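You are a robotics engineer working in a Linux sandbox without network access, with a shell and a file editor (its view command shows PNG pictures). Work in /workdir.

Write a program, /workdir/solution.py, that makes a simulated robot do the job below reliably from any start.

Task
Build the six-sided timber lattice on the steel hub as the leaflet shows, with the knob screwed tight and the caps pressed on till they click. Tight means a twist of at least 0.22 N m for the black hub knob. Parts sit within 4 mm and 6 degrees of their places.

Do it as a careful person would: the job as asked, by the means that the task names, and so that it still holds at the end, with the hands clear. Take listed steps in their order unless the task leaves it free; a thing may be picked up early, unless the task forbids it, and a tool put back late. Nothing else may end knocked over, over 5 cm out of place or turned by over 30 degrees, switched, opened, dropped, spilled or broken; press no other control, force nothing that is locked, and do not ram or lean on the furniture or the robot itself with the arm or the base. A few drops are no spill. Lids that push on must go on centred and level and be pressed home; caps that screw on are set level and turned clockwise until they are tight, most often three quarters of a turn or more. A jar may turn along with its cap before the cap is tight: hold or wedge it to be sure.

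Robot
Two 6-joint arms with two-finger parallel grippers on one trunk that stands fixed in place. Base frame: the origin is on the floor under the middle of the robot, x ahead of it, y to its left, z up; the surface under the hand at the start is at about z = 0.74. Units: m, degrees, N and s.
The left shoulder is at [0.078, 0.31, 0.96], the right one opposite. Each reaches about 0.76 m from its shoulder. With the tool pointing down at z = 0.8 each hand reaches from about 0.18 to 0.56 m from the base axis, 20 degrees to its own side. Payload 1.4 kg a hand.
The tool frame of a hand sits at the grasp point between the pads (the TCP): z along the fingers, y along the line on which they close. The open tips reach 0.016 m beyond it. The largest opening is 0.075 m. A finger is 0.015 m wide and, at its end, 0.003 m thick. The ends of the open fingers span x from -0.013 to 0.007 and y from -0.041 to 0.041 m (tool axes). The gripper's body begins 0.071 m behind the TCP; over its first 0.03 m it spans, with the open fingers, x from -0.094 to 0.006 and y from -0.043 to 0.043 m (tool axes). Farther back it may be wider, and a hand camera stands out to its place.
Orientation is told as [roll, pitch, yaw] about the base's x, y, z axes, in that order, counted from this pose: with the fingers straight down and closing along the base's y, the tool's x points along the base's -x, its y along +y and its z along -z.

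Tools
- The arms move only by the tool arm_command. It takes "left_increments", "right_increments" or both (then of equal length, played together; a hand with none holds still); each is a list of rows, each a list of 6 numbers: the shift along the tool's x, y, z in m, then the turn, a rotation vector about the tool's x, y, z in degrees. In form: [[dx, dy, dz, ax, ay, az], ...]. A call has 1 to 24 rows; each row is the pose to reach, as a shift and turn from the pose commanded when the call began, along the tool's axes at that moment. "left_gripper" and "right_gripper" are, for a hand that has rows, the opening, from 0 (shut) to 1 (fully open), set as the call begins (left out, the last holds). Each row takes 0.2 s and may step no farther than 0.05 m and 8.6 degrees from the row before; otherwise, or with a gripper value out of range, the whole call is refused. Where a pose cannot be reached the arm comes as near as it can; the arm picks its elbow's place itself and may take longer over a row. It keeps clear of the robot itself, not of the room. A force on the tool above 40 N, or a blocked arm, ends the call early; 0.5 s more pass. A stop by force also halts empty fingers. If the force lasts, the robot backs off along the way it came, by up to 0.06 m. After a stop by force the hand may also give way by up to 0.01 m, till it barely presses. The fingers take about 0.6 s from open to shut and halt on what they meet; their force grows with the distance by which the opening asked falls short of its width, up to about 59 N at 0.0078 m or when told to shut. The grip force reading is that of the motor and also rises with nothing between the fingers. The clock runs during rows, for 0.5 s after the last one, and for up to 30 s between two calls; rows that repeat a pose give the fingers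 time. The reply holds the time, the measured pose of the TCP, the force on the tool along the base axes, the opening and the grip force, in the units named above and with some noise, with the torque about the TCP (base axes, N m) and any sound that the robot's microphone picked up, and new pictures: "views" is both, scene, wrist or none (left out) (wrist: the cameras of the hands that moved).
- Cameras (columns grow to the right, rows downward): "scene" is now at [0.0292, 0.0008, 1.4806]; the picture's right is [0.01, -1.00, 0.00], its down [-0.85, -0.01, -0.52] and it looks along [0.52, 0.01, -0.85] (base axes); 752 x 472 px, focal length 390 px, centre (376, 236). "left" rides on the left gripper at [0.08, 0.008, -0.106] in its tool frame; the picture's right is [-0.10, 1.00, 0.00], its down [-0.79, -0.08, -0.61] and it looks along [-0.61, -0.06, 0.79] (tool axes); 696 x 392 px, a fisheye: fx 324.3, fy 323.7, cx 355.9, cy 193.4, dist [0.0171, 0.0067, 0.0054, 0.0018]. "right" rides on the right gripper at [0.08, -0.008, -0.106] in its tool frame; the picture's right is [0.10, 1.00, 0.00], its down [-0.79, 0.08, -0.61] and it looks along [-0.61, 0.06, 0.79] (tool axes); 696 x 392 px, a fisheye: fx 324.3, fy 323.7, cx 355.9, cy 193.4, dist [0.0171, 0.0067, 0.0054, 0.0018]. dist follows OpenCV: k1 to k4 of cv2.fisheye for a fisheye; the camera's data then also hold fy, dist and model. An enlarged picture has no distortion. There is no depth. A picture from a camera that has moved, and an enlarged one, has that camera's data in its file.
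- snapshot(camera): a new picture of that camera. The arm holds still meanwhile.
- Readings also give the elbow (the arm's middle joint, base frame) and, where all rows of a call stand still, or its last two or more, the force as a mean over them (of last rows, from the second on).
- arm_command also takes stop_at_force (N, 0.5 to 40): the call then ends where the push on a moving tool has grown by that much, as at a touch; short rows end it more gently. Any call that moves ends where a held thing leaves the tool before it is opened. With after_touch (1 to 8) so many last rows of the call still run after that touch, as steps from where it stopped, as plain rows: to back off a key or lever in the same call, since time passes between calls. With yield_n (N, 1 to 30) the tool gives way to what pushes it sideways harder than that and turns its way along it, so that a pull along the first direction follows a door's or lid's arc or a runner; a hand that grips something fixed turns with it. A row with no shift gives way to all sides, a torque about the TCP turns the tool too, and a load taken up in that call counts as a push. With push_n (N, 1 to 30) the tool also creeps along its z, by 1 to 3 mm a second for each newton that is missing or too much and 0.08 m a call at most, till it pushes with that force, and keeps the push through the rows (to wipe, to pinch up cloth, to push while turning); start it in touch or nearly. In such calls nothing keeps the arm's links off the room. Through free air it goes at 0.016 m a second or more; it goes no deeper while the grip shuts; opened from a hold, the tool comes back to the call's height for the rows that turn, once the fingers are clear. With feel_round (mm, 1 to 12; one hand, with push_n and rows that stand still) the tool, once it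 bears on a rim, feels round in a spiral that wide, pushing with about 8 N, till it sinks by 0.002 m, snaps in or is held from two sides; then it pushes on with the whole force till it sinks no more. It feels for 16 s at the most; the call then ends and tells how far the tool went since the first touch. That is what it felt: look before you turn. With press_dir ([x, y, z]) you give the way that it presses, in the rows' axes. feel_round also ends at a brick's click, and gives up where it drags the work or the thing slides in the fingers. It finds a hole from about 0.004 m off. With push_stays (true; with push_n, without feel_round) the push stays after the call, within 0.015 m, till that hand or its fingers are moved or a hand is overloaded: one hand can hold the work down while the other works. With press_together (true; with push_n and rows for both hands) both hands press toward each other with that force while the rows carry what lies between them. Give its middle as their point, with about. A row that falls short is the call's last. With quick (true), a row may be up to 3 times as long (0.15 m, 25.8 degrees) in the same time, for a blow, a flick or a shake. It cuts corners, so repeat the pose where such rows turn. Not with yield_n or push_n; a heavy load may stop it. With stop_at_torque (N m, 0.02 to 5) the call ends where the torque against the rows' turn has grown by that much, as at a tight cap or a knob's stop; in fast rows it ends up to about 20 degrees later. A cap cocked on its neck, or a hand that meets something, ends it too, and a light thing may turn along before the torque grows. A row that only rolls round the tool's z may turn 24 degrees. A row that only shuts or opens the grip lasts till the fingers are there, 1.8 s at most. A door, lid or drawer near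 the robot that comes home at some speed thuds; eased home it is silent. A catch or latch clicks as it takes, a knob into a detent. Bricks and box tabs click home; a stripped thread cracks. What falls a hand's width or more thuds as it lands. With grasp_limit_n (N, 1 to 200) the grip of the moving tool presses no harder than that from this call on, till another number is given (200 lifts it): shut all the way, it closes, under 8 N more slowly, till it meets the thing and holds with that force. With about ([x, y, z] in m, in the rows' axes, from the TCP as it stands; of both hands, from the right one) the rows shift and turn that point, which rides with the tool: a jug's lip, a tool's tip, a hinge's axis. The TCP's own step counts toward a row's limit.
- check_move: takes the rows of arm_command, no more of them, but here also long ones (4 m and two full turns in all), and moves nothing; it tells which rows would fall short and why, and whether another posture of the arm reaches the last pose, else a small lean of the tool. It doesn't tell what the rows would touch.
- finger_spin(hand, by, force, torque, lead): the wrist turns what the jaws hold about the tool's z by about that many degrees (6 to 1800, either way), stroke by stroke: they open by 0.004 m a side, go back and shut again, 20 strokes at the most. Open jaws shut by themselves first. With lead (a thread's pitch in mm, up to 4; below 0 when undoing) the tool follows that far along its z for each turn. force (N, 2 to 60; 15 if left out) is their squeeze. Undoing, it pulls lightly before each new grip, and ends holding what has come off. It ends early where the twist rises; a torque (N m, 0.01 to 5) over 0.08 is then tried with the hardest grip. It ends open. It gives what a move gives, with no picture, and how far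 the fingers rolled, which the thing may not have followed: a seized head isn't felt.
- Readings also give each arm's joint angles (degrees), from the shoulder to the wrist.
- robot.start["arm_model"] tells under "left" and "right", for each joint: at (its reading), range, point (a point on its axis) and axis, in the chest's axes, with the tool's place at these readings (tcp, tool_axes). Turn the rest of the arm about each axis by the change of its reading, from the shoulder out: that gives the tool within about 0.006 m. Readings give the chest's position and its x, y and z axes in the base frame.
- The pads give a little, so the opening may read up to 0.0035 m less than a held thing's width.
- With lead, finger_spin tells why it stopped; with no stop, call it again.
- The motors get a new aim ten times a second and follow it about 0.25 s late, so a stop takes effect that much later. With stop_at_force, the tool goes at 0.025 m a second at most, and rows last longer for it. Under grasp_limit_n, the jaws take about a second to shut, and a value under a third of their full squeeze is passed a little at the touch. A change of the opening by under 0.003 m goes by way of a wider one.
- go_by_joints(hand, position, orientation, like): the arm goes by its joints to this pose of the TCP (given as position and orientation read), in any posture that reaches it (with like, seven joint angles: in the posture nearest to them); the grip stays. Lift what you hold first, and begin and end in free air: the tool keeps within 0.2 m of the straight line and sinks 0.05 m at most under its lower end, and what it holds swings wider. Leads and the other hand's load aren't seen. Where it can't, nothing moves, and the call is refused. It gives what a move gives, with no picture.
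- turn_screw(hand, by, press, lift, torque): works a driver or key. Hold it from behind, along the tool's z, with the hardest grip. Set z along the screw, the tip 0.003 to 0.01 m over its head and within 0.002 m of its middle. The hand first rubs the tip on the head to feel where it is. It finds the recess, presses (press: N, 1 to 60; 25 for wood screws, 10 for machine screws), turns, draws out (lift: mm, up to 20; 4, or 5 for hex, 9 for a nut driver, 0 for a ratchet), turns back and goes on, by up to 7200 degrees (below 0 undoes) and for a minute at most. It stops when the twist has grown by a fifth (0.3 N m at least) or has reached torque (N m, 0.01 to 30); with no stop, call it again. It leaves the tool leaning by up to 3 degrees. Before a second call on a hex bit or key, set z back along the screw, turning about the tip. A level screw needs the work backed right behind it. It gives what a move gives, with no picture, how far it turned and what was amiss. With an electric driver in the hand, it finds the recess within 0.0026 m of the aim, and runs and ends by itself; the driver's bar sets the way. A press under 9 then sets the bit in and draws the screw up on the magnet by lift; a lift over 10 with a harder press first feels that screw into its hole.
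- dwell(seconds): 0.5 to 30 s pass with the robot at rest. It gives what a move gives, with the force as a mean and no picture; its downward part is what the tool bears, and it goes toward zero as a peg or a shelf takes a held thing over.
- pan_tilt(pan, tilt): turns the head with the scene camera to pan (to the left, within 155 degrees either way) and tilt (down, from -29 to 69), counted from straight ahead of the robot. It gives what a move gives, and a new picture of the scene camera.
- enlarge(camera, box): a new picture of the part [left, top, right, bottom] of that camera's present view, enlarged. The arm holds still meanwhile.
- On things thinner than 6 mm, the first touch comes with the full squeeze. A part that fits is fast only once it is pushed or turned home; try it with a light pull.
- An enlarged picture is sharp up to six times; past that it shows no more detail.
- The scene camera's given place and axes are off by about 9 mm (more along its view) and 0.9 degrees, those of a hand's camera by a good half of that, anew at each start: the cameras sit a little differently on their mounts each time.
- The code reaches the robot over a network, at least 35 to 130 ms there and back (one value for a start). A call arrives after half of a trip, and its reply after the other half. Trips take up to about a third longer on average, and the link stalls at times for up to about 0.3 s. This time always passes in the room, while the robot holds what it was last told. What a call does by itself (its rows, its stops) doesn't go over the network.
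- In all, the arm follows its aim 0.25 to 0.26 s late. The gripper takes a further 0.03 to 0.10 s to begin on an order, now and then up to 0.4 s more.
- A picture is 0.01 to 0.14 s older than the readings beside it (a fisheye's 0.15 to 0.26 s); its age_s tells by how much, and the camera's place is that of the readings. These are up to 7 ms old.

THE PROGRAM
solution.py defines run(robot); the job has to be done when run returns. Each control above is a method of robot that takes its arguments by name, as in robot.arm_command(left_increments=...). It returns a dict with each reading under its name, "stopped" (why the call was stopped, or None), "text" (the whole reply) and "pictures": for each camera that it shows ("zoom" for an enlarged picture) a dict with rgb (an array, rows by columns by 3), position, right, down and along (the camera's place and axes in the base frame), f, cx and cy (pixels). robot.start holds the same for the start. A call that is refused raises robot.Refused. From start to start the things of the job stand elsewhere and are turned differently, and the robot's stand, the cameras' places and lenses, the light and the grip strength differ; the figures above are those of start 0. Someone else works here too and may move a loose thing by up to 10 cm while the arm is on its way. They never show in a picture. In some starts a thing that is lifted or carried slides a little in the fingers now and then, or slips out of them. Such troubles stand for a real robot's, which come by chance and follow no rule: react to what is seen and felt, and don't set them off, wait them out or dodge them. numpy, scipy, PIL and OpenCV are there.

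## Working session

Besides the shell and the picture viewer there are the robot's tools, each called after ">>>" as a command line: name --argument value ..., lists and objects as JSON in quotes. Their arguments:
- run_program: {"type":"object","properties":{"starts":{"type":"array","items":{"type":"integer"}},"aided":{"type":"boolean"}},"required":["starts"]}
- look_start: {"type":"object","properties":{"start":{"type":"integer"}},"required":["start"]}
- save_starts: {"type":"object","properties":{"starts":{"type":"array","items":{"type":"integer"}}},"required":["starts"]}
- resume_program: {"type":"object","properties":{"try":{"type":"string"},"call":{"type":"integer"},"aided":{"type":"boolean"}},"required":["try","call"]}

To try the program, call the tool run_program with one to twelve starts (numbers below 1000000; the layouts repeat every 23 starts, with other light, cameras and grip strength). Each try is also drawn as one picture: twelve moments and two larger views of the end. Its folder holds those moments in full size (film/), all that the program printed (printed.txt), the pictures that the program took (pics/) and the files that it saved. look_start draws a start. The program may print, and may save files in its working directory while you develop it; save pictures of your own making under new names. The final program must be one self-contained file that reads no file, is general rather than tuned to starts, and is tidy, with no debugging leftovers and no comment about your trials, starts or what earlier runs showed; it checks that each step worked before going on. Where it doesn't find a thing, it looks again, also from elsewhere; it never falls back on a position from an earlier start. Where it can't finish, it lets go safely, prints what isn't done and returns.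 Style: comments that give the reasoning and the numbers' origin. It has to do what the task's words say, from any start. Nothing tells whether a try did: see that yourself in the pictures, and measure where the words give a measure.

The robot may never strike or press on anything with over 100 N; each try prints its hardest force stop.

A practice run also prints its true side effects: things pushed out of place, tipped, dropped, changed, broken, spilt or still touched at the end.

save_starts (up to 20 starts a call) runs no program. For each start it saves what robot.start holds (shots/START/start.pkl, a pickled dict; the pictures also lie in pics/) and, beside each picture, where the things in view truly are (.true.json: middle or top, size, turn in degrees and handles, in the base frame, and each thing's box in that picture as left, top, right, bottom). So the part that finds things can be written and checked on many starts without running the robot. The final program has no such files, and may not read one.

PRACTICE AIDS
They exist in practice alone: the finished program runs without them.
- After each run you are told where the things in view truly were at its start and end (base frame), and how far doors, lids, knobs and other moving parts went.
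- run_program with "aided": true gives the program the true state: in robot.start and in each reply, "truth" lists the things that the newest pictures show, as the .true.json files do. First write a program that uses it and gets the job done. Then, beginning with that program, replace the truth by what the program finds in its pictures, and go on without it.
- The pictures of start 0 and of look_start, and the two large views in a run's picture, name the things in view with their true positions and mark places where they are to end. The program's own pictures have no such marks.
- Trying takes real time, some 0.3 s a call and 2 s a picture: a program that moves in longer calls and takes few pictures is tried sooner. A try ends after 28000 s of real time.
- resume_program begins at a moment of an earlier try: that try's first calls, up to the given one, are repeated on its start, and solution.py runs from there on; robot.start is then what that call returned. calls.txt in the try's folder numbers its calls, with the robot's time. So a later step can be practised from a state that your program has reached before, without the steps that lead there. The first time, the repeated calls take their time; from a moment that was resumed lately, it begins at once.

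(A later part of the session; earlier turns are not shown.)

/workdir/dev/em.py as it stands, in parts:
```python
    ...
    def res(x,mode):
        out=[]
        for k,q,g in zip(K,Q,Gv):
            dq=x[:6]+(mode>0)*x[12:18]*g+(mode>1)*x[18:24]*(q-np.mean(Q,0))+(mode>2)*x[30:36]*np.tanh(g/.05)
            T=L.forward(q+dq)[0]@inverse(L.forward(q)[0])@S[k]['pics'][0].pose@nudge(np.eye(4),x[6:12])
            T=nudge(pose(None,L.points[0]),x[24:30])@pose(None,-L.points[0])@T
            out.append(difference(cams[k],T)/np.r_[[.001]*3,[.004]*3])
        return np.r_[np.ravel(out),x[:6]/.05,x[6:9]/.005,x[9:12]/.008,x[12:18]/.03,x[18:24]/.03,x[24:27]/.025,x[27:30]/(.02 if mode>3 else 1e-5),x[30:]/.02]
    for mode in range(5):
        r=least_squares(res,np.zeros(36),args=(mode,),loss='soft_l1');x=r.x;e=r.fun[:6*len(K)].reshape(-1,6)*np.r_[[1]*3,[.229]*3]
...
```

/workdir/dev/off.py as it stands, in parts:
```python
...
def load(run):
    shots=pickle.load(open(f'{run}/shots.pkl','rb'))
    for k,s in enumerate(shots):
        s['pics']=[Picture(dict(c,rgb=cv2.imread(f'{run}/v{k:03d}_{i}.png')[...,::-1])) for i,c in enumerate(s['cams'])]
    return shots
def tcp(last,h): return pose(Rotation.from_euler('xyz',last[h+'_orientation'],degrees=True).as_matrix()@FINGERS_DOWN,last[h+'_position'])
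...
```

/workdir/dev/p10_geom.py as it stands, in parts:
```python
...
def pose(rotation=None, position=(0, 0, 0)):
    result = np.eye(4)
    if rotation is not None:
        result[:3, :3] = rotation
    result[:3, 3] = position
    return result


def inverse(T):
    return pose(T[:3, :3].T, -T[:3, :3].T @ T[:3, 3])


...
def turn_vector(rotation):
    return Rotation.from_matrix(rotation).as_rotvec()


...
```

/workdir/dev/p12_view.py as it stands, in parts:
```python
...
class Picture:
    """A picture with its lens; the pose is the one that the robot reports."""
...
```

View /tmp/m.png

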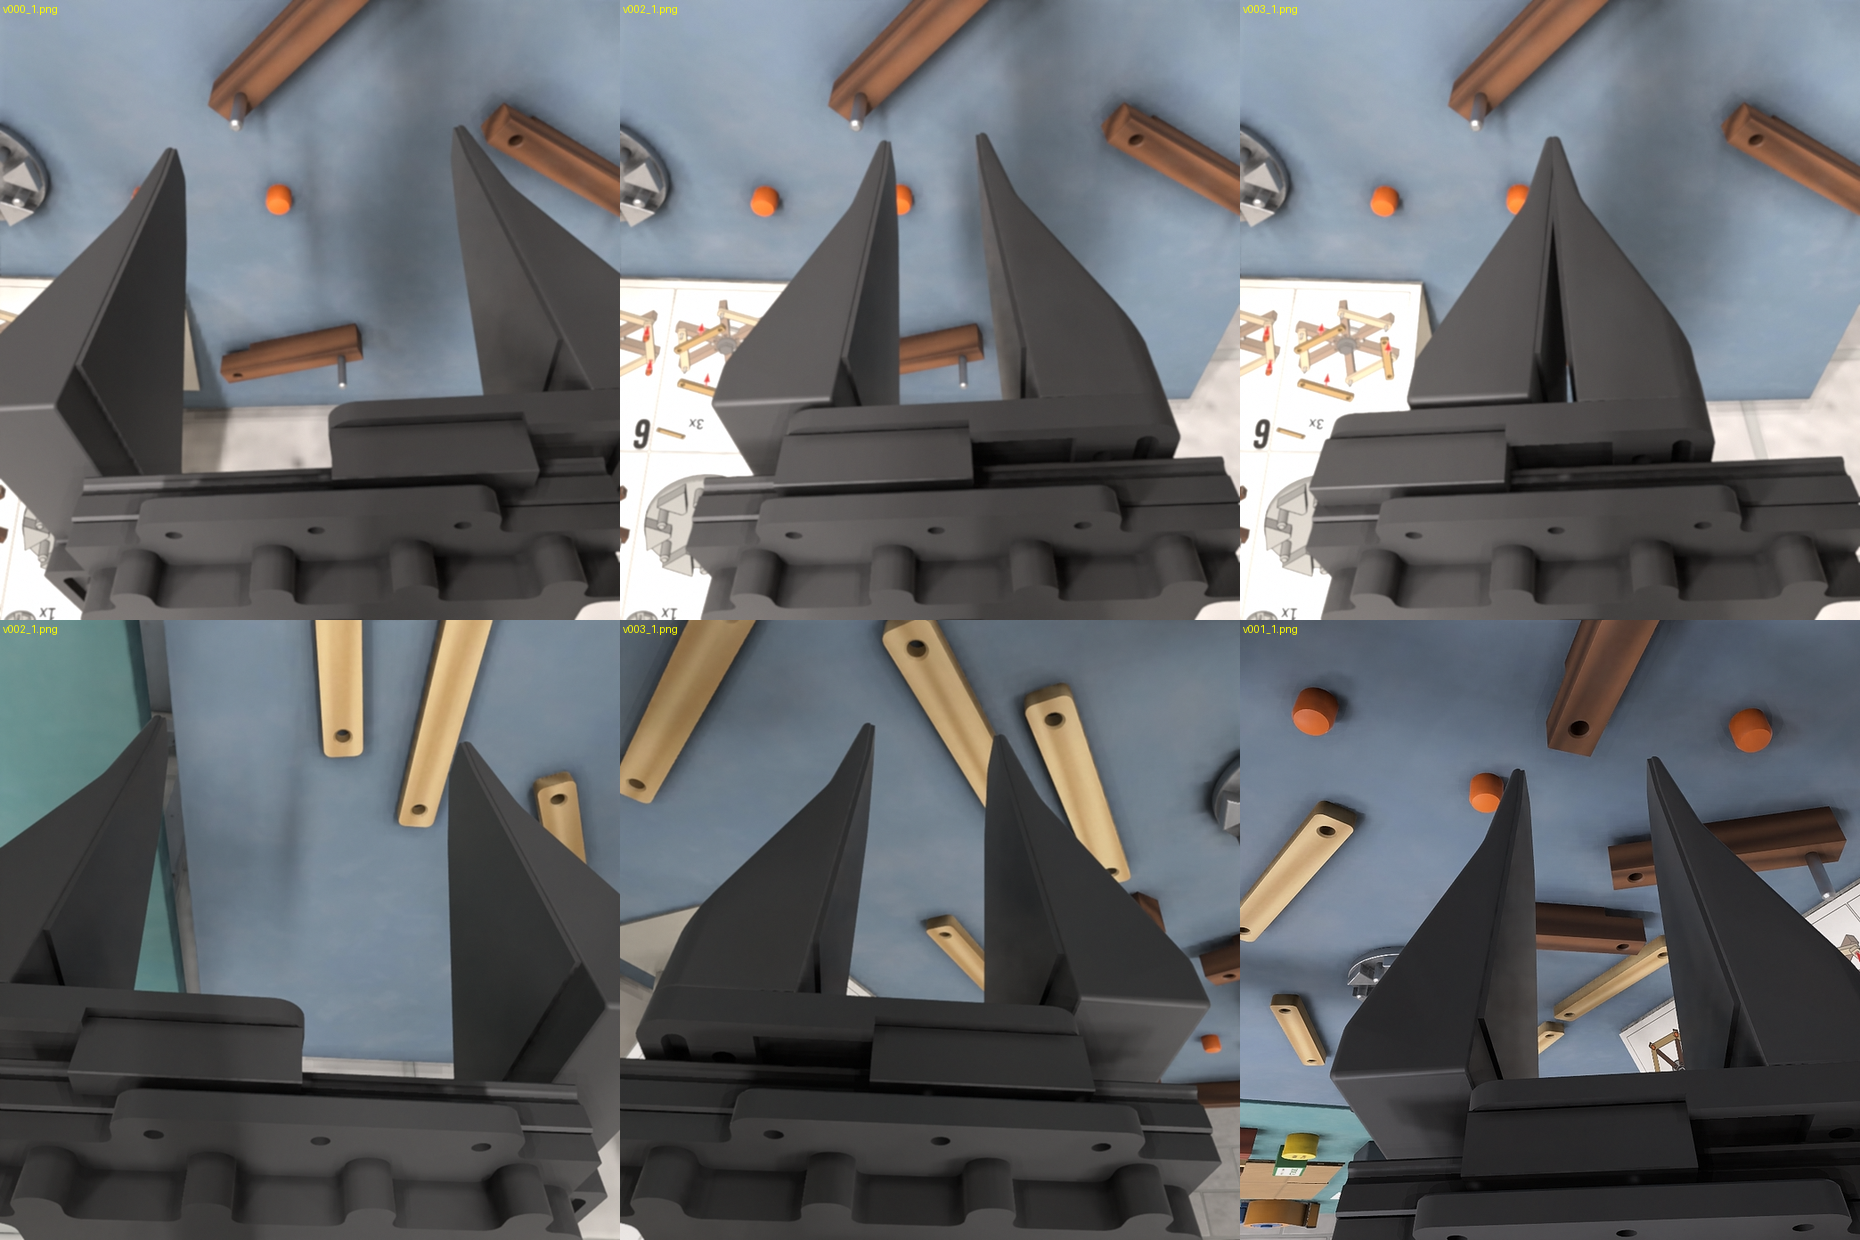

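```bash
cd /workdir/dev; python3 em.py | grep -v '^    [0-9]' | cut -c1-200; python3 - <<'E'
from off import *
print({k:round(v*1000,2) for k,v in pickle.load(open('ba2.pkl','rb'))[3].items()})
for s in range(12):
    st=pickle.load(open(f'../shots/{s}/start.pkl','rb'))
    o=''
    for h in('left','right'):
        p=Picture(st['pictures'][h]);m=inverse(tcp(st,h))@p.pose;o+=' %s %s f%.0f %s'%((m[:3,3]*1000).round(1),m[:3,2].round(3),p.focal[0],p.centre.round())
    print(s,o,st['chest position'],st['head pan, tilt'])
print({k:v for k,v in st['pictures']['left'].items() if k!='rgb'})
E
```

```text
fk-vs-reading [0.2256 0.2101 0.195  0.6054 0.7869 0.7771]
left 0 rms [1.12 0.85 1.24 0.33 0.29 0.14] off [-0.24 -0.24  0.69  4.21 -1.4  -1.44] mount [ 2.9  1.3 -1.7] [-0.26  0.29  0.17]
     flex [ 0.  0. -0. -0. -0.  0.] gain [-0.  0. -0.  0.  0. -0.] lash [0. 0. 0. 0. 0. 0.] base [19.9  2.2 -3.7] [ 0. -0.  0.]
left 1 rms [0.78 0.76 1.12 0.34 0.21 0.14] off [-0.26 -0.95  0.22  4.97 -1.44 -1.48] mount [ 3.   0.4 -0.6] [-0.34  0.35  0.2 ]
     flex [ 0.    0.05 -0.02  1.06  0.11  0.  ] gain [ 0.  0. -0. -0. -0. -0.] lash [0. 0. 0. 0. 0. 0.] base [20.   2.1 -5.9] [-0. -0.  0.]
left 2 rms [0.66 0.74 1.01 0.33 0.21 0.12] off [-0.27  1.25 -0.91  5.02 -1.44 -1.49] mount [ 3.   0.6 -0.8] [-0.31  0.35  0.2 ]
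     flex [-0.   -0.22  0.21  0.48  0.3   0.  ] gain [-0.002  0.033 -0.003 -0.01   0.003 -0.001] lash [0. 0. 0. 0. 0. 0.] base [19.6  2.  -6.3] [ 0. -0.  0.]
left 3 rms [0.65 0.75 1.01 0.33 0.21 0.12] off [-0.26  1.06 -0.77  5.04 -1.44 -1.49] mount [ 3.   0.6 -0.9] [-0.29  0.35  0.2 ]
     flex [-0.   -0.22  0.2   0.31  0.25  0.  ] gain [-0.002  0.033 -0.003 -0.01   0.005 -0.001] lash [ 0.    0.16 -0.12  0.07  0.05  0.  ] base [19.6  2.  -6.4] [ 0. -0.  0.]
left 4 rms [0.67 0.72 0.51 0.09 0.13 0.12] off [-0.23  0.93 -0.92  4.93 -1.46 -1.48] mount [ 3.   0.6 -0.9] [-0.28  0.31  0.19]
     flex [-0.   -0.11  0.27  0.08 -0.07 -0.  ] gain [-0.002  0.017 -0.003 -0.01  -0.002 -0.001] lash [-0.    0.14 -0.14  0.07  0.13 -0.01] base [20.3  2.  -6.1] [-0.01 -0.76  0.04]
fk-vs-reading [0.2462 0.19   0.2501 0.6019 0.9977 0.9318]
right 0 rms [0.86 0.99 1.16 0.37 0.22 0.18] off [ 0.01 -0.26  0.62 -0.63  1.   -3.6 ] mount [-4.6 -4.7 -3.8] [-0.12  0.05  0.06]
     flex [-0.  0. -0.  0. -0.  0.] gain [ 0. -0.  0.  0.  0.  0.] lash [0. 0. 0. 0. 0. 0.] base [0.7 3.8 0.3] [-0. -0.  0.]
right 1 rms [0.64 0.9  1.16 0.34 0.19 0.18] off [ 0.06 -0.42  0.04 -0.55  1.   -3.55] mount [-4.7 -5.4 -3.1] [-0.13  0.06  0.07]
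     flex [-0.    0.01  0.11  0.74 -1.67 -0.01] gain [-0.  0. -0. -0.  0. -0.] lash [0. 0. 0. 0. 0. 0.] base [0.9 3.6 0.8] [-0. -0.  0.]
right 2 rms [0.56 0.85 1.11 0.35 0.18 0.16] off [ 0.04 -0.03  0.3  -0.69  0.98 -3.56] mount [-4.7 -4.9 -3.7] [-0.1   0.05  0.06]
     flex [-0.   -0.    0.03  0.86 -0.52 -0.01] gain [-0.005  0.     0.     0.004  0.013 -0.001] lash [0. 0. 0. 0. 0. 0.] base [-0.   3.3  1. ] [-0. -0.  0.]
right 3 rms [0.57 0.84 1.11 0.35 0.18 0.16] off [ 0.04 -0.06  0.34 -0.67  0.98 -3.56] mount [-4.7 -4.9 -3.7] [-0.09  0.05  0.06]
     flex [ 0.   -0.    0.01  0.66 -0.46 -0.01] gain [-0.005 -0.     0.     0.004  0.015 -0.001] lash [ 0.   -0.01  0.05  0.09  0.01 -0.06] base [-0.   3.3  1. ] [-0. -0.  0.]
right 4 rms [0.56 0.84 0.44 0.07 0.09 0.13] off [-0.01  0.98 -0.05 -1.09  0.47 -3.58] mount [-4.7 -5.3 -3.3] [-0.1   0.05  0.04]
     flex [ 0.   -0.01  0.17  0.84  0.22 -0.  ] gain [-0.005 -0.001 -0.     0.007 -0.002 -0.001] lash [-0.    0.15 -0.01  0.01  0.08 -0.02] base [1.1 3.1 3. ] [-0.   -1.18 -0.  ]
{'hub_r': np.float64(49.82), 'hub_t': np.float64(7.19), 'wedge_z': np.float64(16.17), 'slot': np.float64(11.69), 'wedge_in': np.float64(26.74), 'wedge_out': np.float64(47.05), 'peg_at': np.float64(37.08), 'peg_r': np.float64(3.95), 'peg_z': np.float64(23.32), 'peg_c': np.float64(1.25), 'boss_r': np.float64(8.94), 'boss_z': np.float64(23.33), 'stud_r': np.float64(3.96), 'stud_z': np.float64(40.14), 'sp_l': np.float64(70.92), 'sp_w': np.float64(10.96), 'sp_h': np.float64(27.51), 'step_x': np.float64(-40.9), 'step_z': np.float64(8.13), 'hole_x': np.float64(-56.02), 'hole_r': np.float64(4.37), 'hole_m': np.float64(4.54), 'hole_s': np.float64(0.84), 'pin_x': np.float64(52.0), 'pin_r': np.float64(3.95), 'pin_z': np.float64(59.13), 'pin_c': np.float64(1.65), 'la_l':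 np.float64(86.39), 'la_w': np.float64(11.94), 'la_h': np.float64(10.57), 'la_c': np.float64(5.12), 'la_x': np.float64(72.47), 'la_r': np.float64(4.54), 'la_m': np.float64(5.79), 'la_s': np.float64(1.37), 'cap_r': np.float64(9.51), 'cap_z': np.float64(14.72), 'cap_s': np.float64(11.35), 'cap_t': np.float64(8.01), 'kn_r': np.float64(29.03), 'kn_t': np.float64(4.94), 'stud_c': np.float64(1.03)}
0  [  80.4    7.9 -106.8] [-0.609 -0.058  0.791] f324 [355. 193.] [  79.7   -8.2 -106.1] [-0.608  0.062  0.791] f324 [355. 193.] [0.0, -0.0001, 0.9599] [0.6, 58.4]
1  [  78.9    8.4 -106.7] [-0.61 -0.06  0.79] f324 [355. 193.] [  79.9   -7.1 -106.1] [-0.61  0.06  0.79] f324 [355. 193.] [-0.0002, 0.0001, 0.96] [12.6, 62.3]
2  [  80.5    8.2 -106.9] [-0.61  -0.061  0.79 ] f324 [355. 193.] [  79.9   -8.3 -106.1] [-0.61   0.059  0.79 ] f324 [355. 193.] [0.0002, 0.0001, 0.9601] [-1.1, 60.1]
3  [  80.     7.5 -107.1] [-0.61  -0.059  0.79 ] f324 [355. 193.] [  79.3   -8.6 -105.9] [-0.609  0.062  0.79 ] f324 [355. 193.] [-0.0001, -0.0001, 0.96] [8.5, 61.9]
4  [  78.7    8.2 -107. ] [-0.609 -0.061  0.791] f324 [355. 193.] [  79.5   -7.1 -106.1] [-0.609  0.06   0.791] f324 [355. 193.] [-0.0003, -0.0, 0.9602] [10.7, 48.5]
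5  [  78.9    8.5 -106.7] [-0.609 -0.059  0.791] f324 [355. 193.] [  81.5   -7.2 -104.7] [-0.608  0.06   0.791] f324 [355. 193.] [0.0001, 0.0001, 0.96] [6.2, 54.3]
6  [  79.8    7.8 -107. ] [-0.61 -0.06  0.79] f324 [355. 193.] [  79.3   -8.3 -106.1] [-0.61   0.059  0.791] f324 [355. 193.] [0.0001, 0.0, 0.96] [15.7, 68.8]
7  [  79.4    8.9 -106.9] [-0.609 -0.059  0.791] f324 [355. 193.] [  80.2   -7.9 -105.7] [-0.61   0.061  0.79 ] f324 [355. 193.] [-0.0001, 0.0001, 0.9601] [12.4, 57.7]
8  [  76.9    7.  -102.9] [-0.609 -0.06   0.791] f324 [355. 193.] [  79.2   -7.9 -106. ] [-0.609  0.058  0.791] f324 [355. 193.] [-0.0, 0.0001, 0.9599] [-10.9, 60.4]
9  [  78.8    8.2 -106.8] [-0.608 -0.058  0.791] f324 [355. 193.] [  79.8   -7.1 -106.1] [-0.608  0.061  0.791] f324 [355. 193.] [-0.0002, 0.0, 0.9601] [-11.6, 63.8]
10  [  79.     7.7 -106.7] [-0.608 -0.061  0.791] f324 [355. 193.] [  79.3   -7.3 -106.3] [-0.609  0.06   0.791] f324 [355. 193.] [-0.0001, 0.0001, 0.9601] [1.6, 61.9]
11  [  79.3    6.9 -107. ] [-0.609 -0.058  0.791] f324 [355. 193.] [  79.    -7.9 -105.9] [-0.609  0.06   0.791] f324 [355. 193.] [-0.0, 0.0, 0.96] [2.2, 57.6]
{'position': array([0.2336, 0.5435, 1.0652]), 'right': array([0.0938, 0.9955, 0.012 ]), 'down': array([ 0.7889, -0.0817,  0.6089]), 'along': array([ 0.6073, -0.0476, -0.7931]), 'f': 324.3, 'cx': 355.9, 'cy': 193.4, 'fy': 323.7, 'dist': array([0.0171, 0.0067, 0.0054, 0.0018]), 'model': 'fisheye', 'age_s': 0.217}
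```

```bash
cd /workdir/dev; python3 - <<'E'
from off import *
for s in (8,5,0,1):
    log=pickle.load(open(f'../runs/008_start{s}/log.pkl','rb'))
    for n,name,kw,d in log:
        for c,p in d['pictures'].items():
            h=kw.get('camera',c)
            if h=='scene' or c=='zoom': continue
            if h+'_position' in d: last=d
            P=Picture(dict(p,rgb=np.zeros((9,9,3),np.uint8)));m=inverse(tcp(last,h))@P.pose
            print(s,n,name,h,(m[:3,3]*1000).round(1),np.degrees(turn_vector(m[:3,:3])).round(2),h+'_position' in d,p.get('age_s'))
        if 'left_position' in d: last=d
print([ (n,name,list(d.keys())) for n,name,kw,d in log[1:6]])
E
```

```text
8 0 start right [  79.2   -7.9 -106. ] [-30.47 -27.75  81.14] True 0.239
8 0 start left [  76.9    7.  -102.9] [-28.38 -31.37  91.75] True 0.156
8 3 snapshot left [  76.7    6.6 -103.2] [-28.38 -31.32  91.81] False 0.177
8 7 snapshot left [  76.     7.1 -103.1] [-28.36 -31.48  91.79] False 0.153
8 43 snapshot right [  79.    -8.1 -105.9] [-30.54 -27.72  81.12] False 0.234
8 47 snapshot right [  79.7   -8.3 -106.2] [-30.55 -27.63  81.18] False 0.233
5 0 start right [  81.5   -7.2 -104.7] [-30.49 -27.7   81.01] True 0.168
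5 0 start left [  78.9    8.5 -106.7] [-28.42 -31.3   91.74] True 0.208
5 3 snapshot left [  79.1    8.4 -107. ] [-28.45 -31.33  91.72] False 0.191
5 7 snapshot left [  80.     8.3 -107. ] [-28.44 -31.34  91.72] False 0.205
5 43 snapshot right [  81.5   -7.5 -105. ] [-30.44 -27.68  81.09] False 0.189
5 47 snapshot right [  80.9   -7.1 -104.8] [-30.57 -27.71  81.06] False 0.183
0 0 start right [  79.7   -8.2 -106.1] [-30.61 -27.59  81.07] True 0.184
0 0 start left [  80.4    7.9 -106.8] [-28.48 -31.28  91.79] True 0.25
0 3 snapshot left [  80.4    7.7 -106.7] [-28.43 -31.24  91.7 ] False 0.245
0 7 snapshot left [  79.8    6.9 -106.8] [-28.41 -31.31  91.74] False 0.223
0 43 snapshot right [  80.    -8.4 -106.1] [-30.59 -27.68  81.07] False 0.181
0 47 snapshot right [  80.5   -8.  -105.7] [-30.69 -27.67  81.11] False 0.187
1 0 start right [  79.9   -7.1 -106.1] [-30.56 -27.78  80.97] True 0.211
1 0 start left [  78.9    8.4 -106.7] [-28.44 -31.4   91.69] True 0.18
1 3 snapshot left [  78.8    8.7 -106.8] [-28.49 -31.35  91.71] False 0.195
1 7 snapshot left [  79.7    8.2 -107. ] [-28.48 -31.33  91.71] False 0.191
1 43 snapshot right [  79.7   -7.6 -106.3] [-30.58 -27.71  81.01] False 0.199
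1 47 snapshot right [  79.3   -6.9 -106.1] [-30.52 -27.69  81.04] False 0.228
[(1, 'go_by_joints', ['stopped', 'text', 'time', 'left_position', 'left_orientation', 'left_wrist_force', 'left_torque', 'left_opening', 'left_finger_force', 'left_joint angles', 'left_elbow', 'right_position', 'right_orientation', 'right_wrist_force', 'right_torque', 'right_opening', 'right_finger_force', 'right_joint angles', 'right_elbow', 'chest position', 'chest axes', 'head pan, tilt', 'truth', 'pictures']), (2, 'arm_command', ['stopped', 'text', 'time', 'left_position', 'left_orientation', 'left_wrist_force', 'left_mean force', 'left_torque', 'left_opening', 'left_finger_force', 'left_joint angles', 'left_elbow', 'right_position', 'right_orientation', 'right_wrist_force', 'right_mean force', 'right_torque', 'right_opening', 'right_finger_force', 'right_joint angles', 'right_elbow', "left joints allow a turn about the tool's z of", 'chest position', 'chest axes', 'head pan, tilt', 'truth', 'pictures']), (3, 'snapshot', ['stopped', 'text', 'taken', 'truth', 'pictures']), (4, 'enlarge', ['stopped', 'text', '1.92 times; it has an f, cx and cy of its own', 'truth', 'pictures']), (5, 'go_by_joints', ['stopped', 'text', 'time', 'left_position', 'left_orientation', 'left_wrist_force', 'left_torque', 'left_opening', 'left_finger_force', 'left_joint angles', 'left_elbow', 'right_position', 'right_orientation', 'right_wrist_force', 'right_torque', 'right_opening', 'right_finger_force', 'right_joint angles', 'right_elbow', 'chest position', 'chest axes', 'head pan, tilt', 'truth', 'pictures'])]
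```

```bash
cd /workdir/dev; sed -e "s/@inverse(L.forward(q)\[0\])@S\[k\]\['pics'\]\[0\].pose@/@inverse(L.forward(q)[0])@tcp(S[k]['last'],h)@inverse(tcp(st,h))@Picture(st['pictures'][h]).pose@/" -e "s/for mode in range(5)/for mode in (4,)/" em.py > /tmp/em2.py; PYTHONPATH=. python3 /tmp/em2.py | cut -c1-200; python3 - <<'E'
from off import *
exec(open('p14_arm.py').read())
S=load('/workdir/runs/005_start1');st=pickle.load(open('/workdir/shots/1/start.pkl','rb'))
for h in('left','right'):
    K=[s for s in S if s['h']==h];A=[];b=[]
    for s in K:
        T=tcp(s['last'],h);A.append(np.c_[T[:3,:3],np.eye(3)]);b.append(s['pics'][0].pose[:3,3]-T[:3,3])
    A=np.vstack(A);b=np.hstack(b);x=np.linalg.lstsq(A,b,rcond=None)[0];print(h,x*1000,(A@x-b).reshape(-1,3).std(0)*1000,np.median(abs(A@x-b))*1000)
E
```

```text
left [  79.4993    7.8472 -106.4659    0.3485    0.5769    0.5214] [0.2386 0.2073 1.5285] 0.15087567769547955
right [  79.5024   -7.7489 -106.164    -0.4895    0.4374   -0.1809] [0.2031 0.2897 0.3049] 0.14024039446652176Traceback (most recent call last):
  File "/tmp/em2.py", line 1, in <module>
    from off import *
  File "/workdir/dev/off.py", line 3, in <module>
    for f in('p00_head','p10_geom','p12_view','shapes_fit'): exec(open(f'{D}/{f}.py').read())
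                                                             ~~~~^^^^^^^^^^^^^^^^^^^^^^^^^^^^
  File "<string>", line 3, in <module>
ModuleNotFoundError: No module named 'cv2'
```

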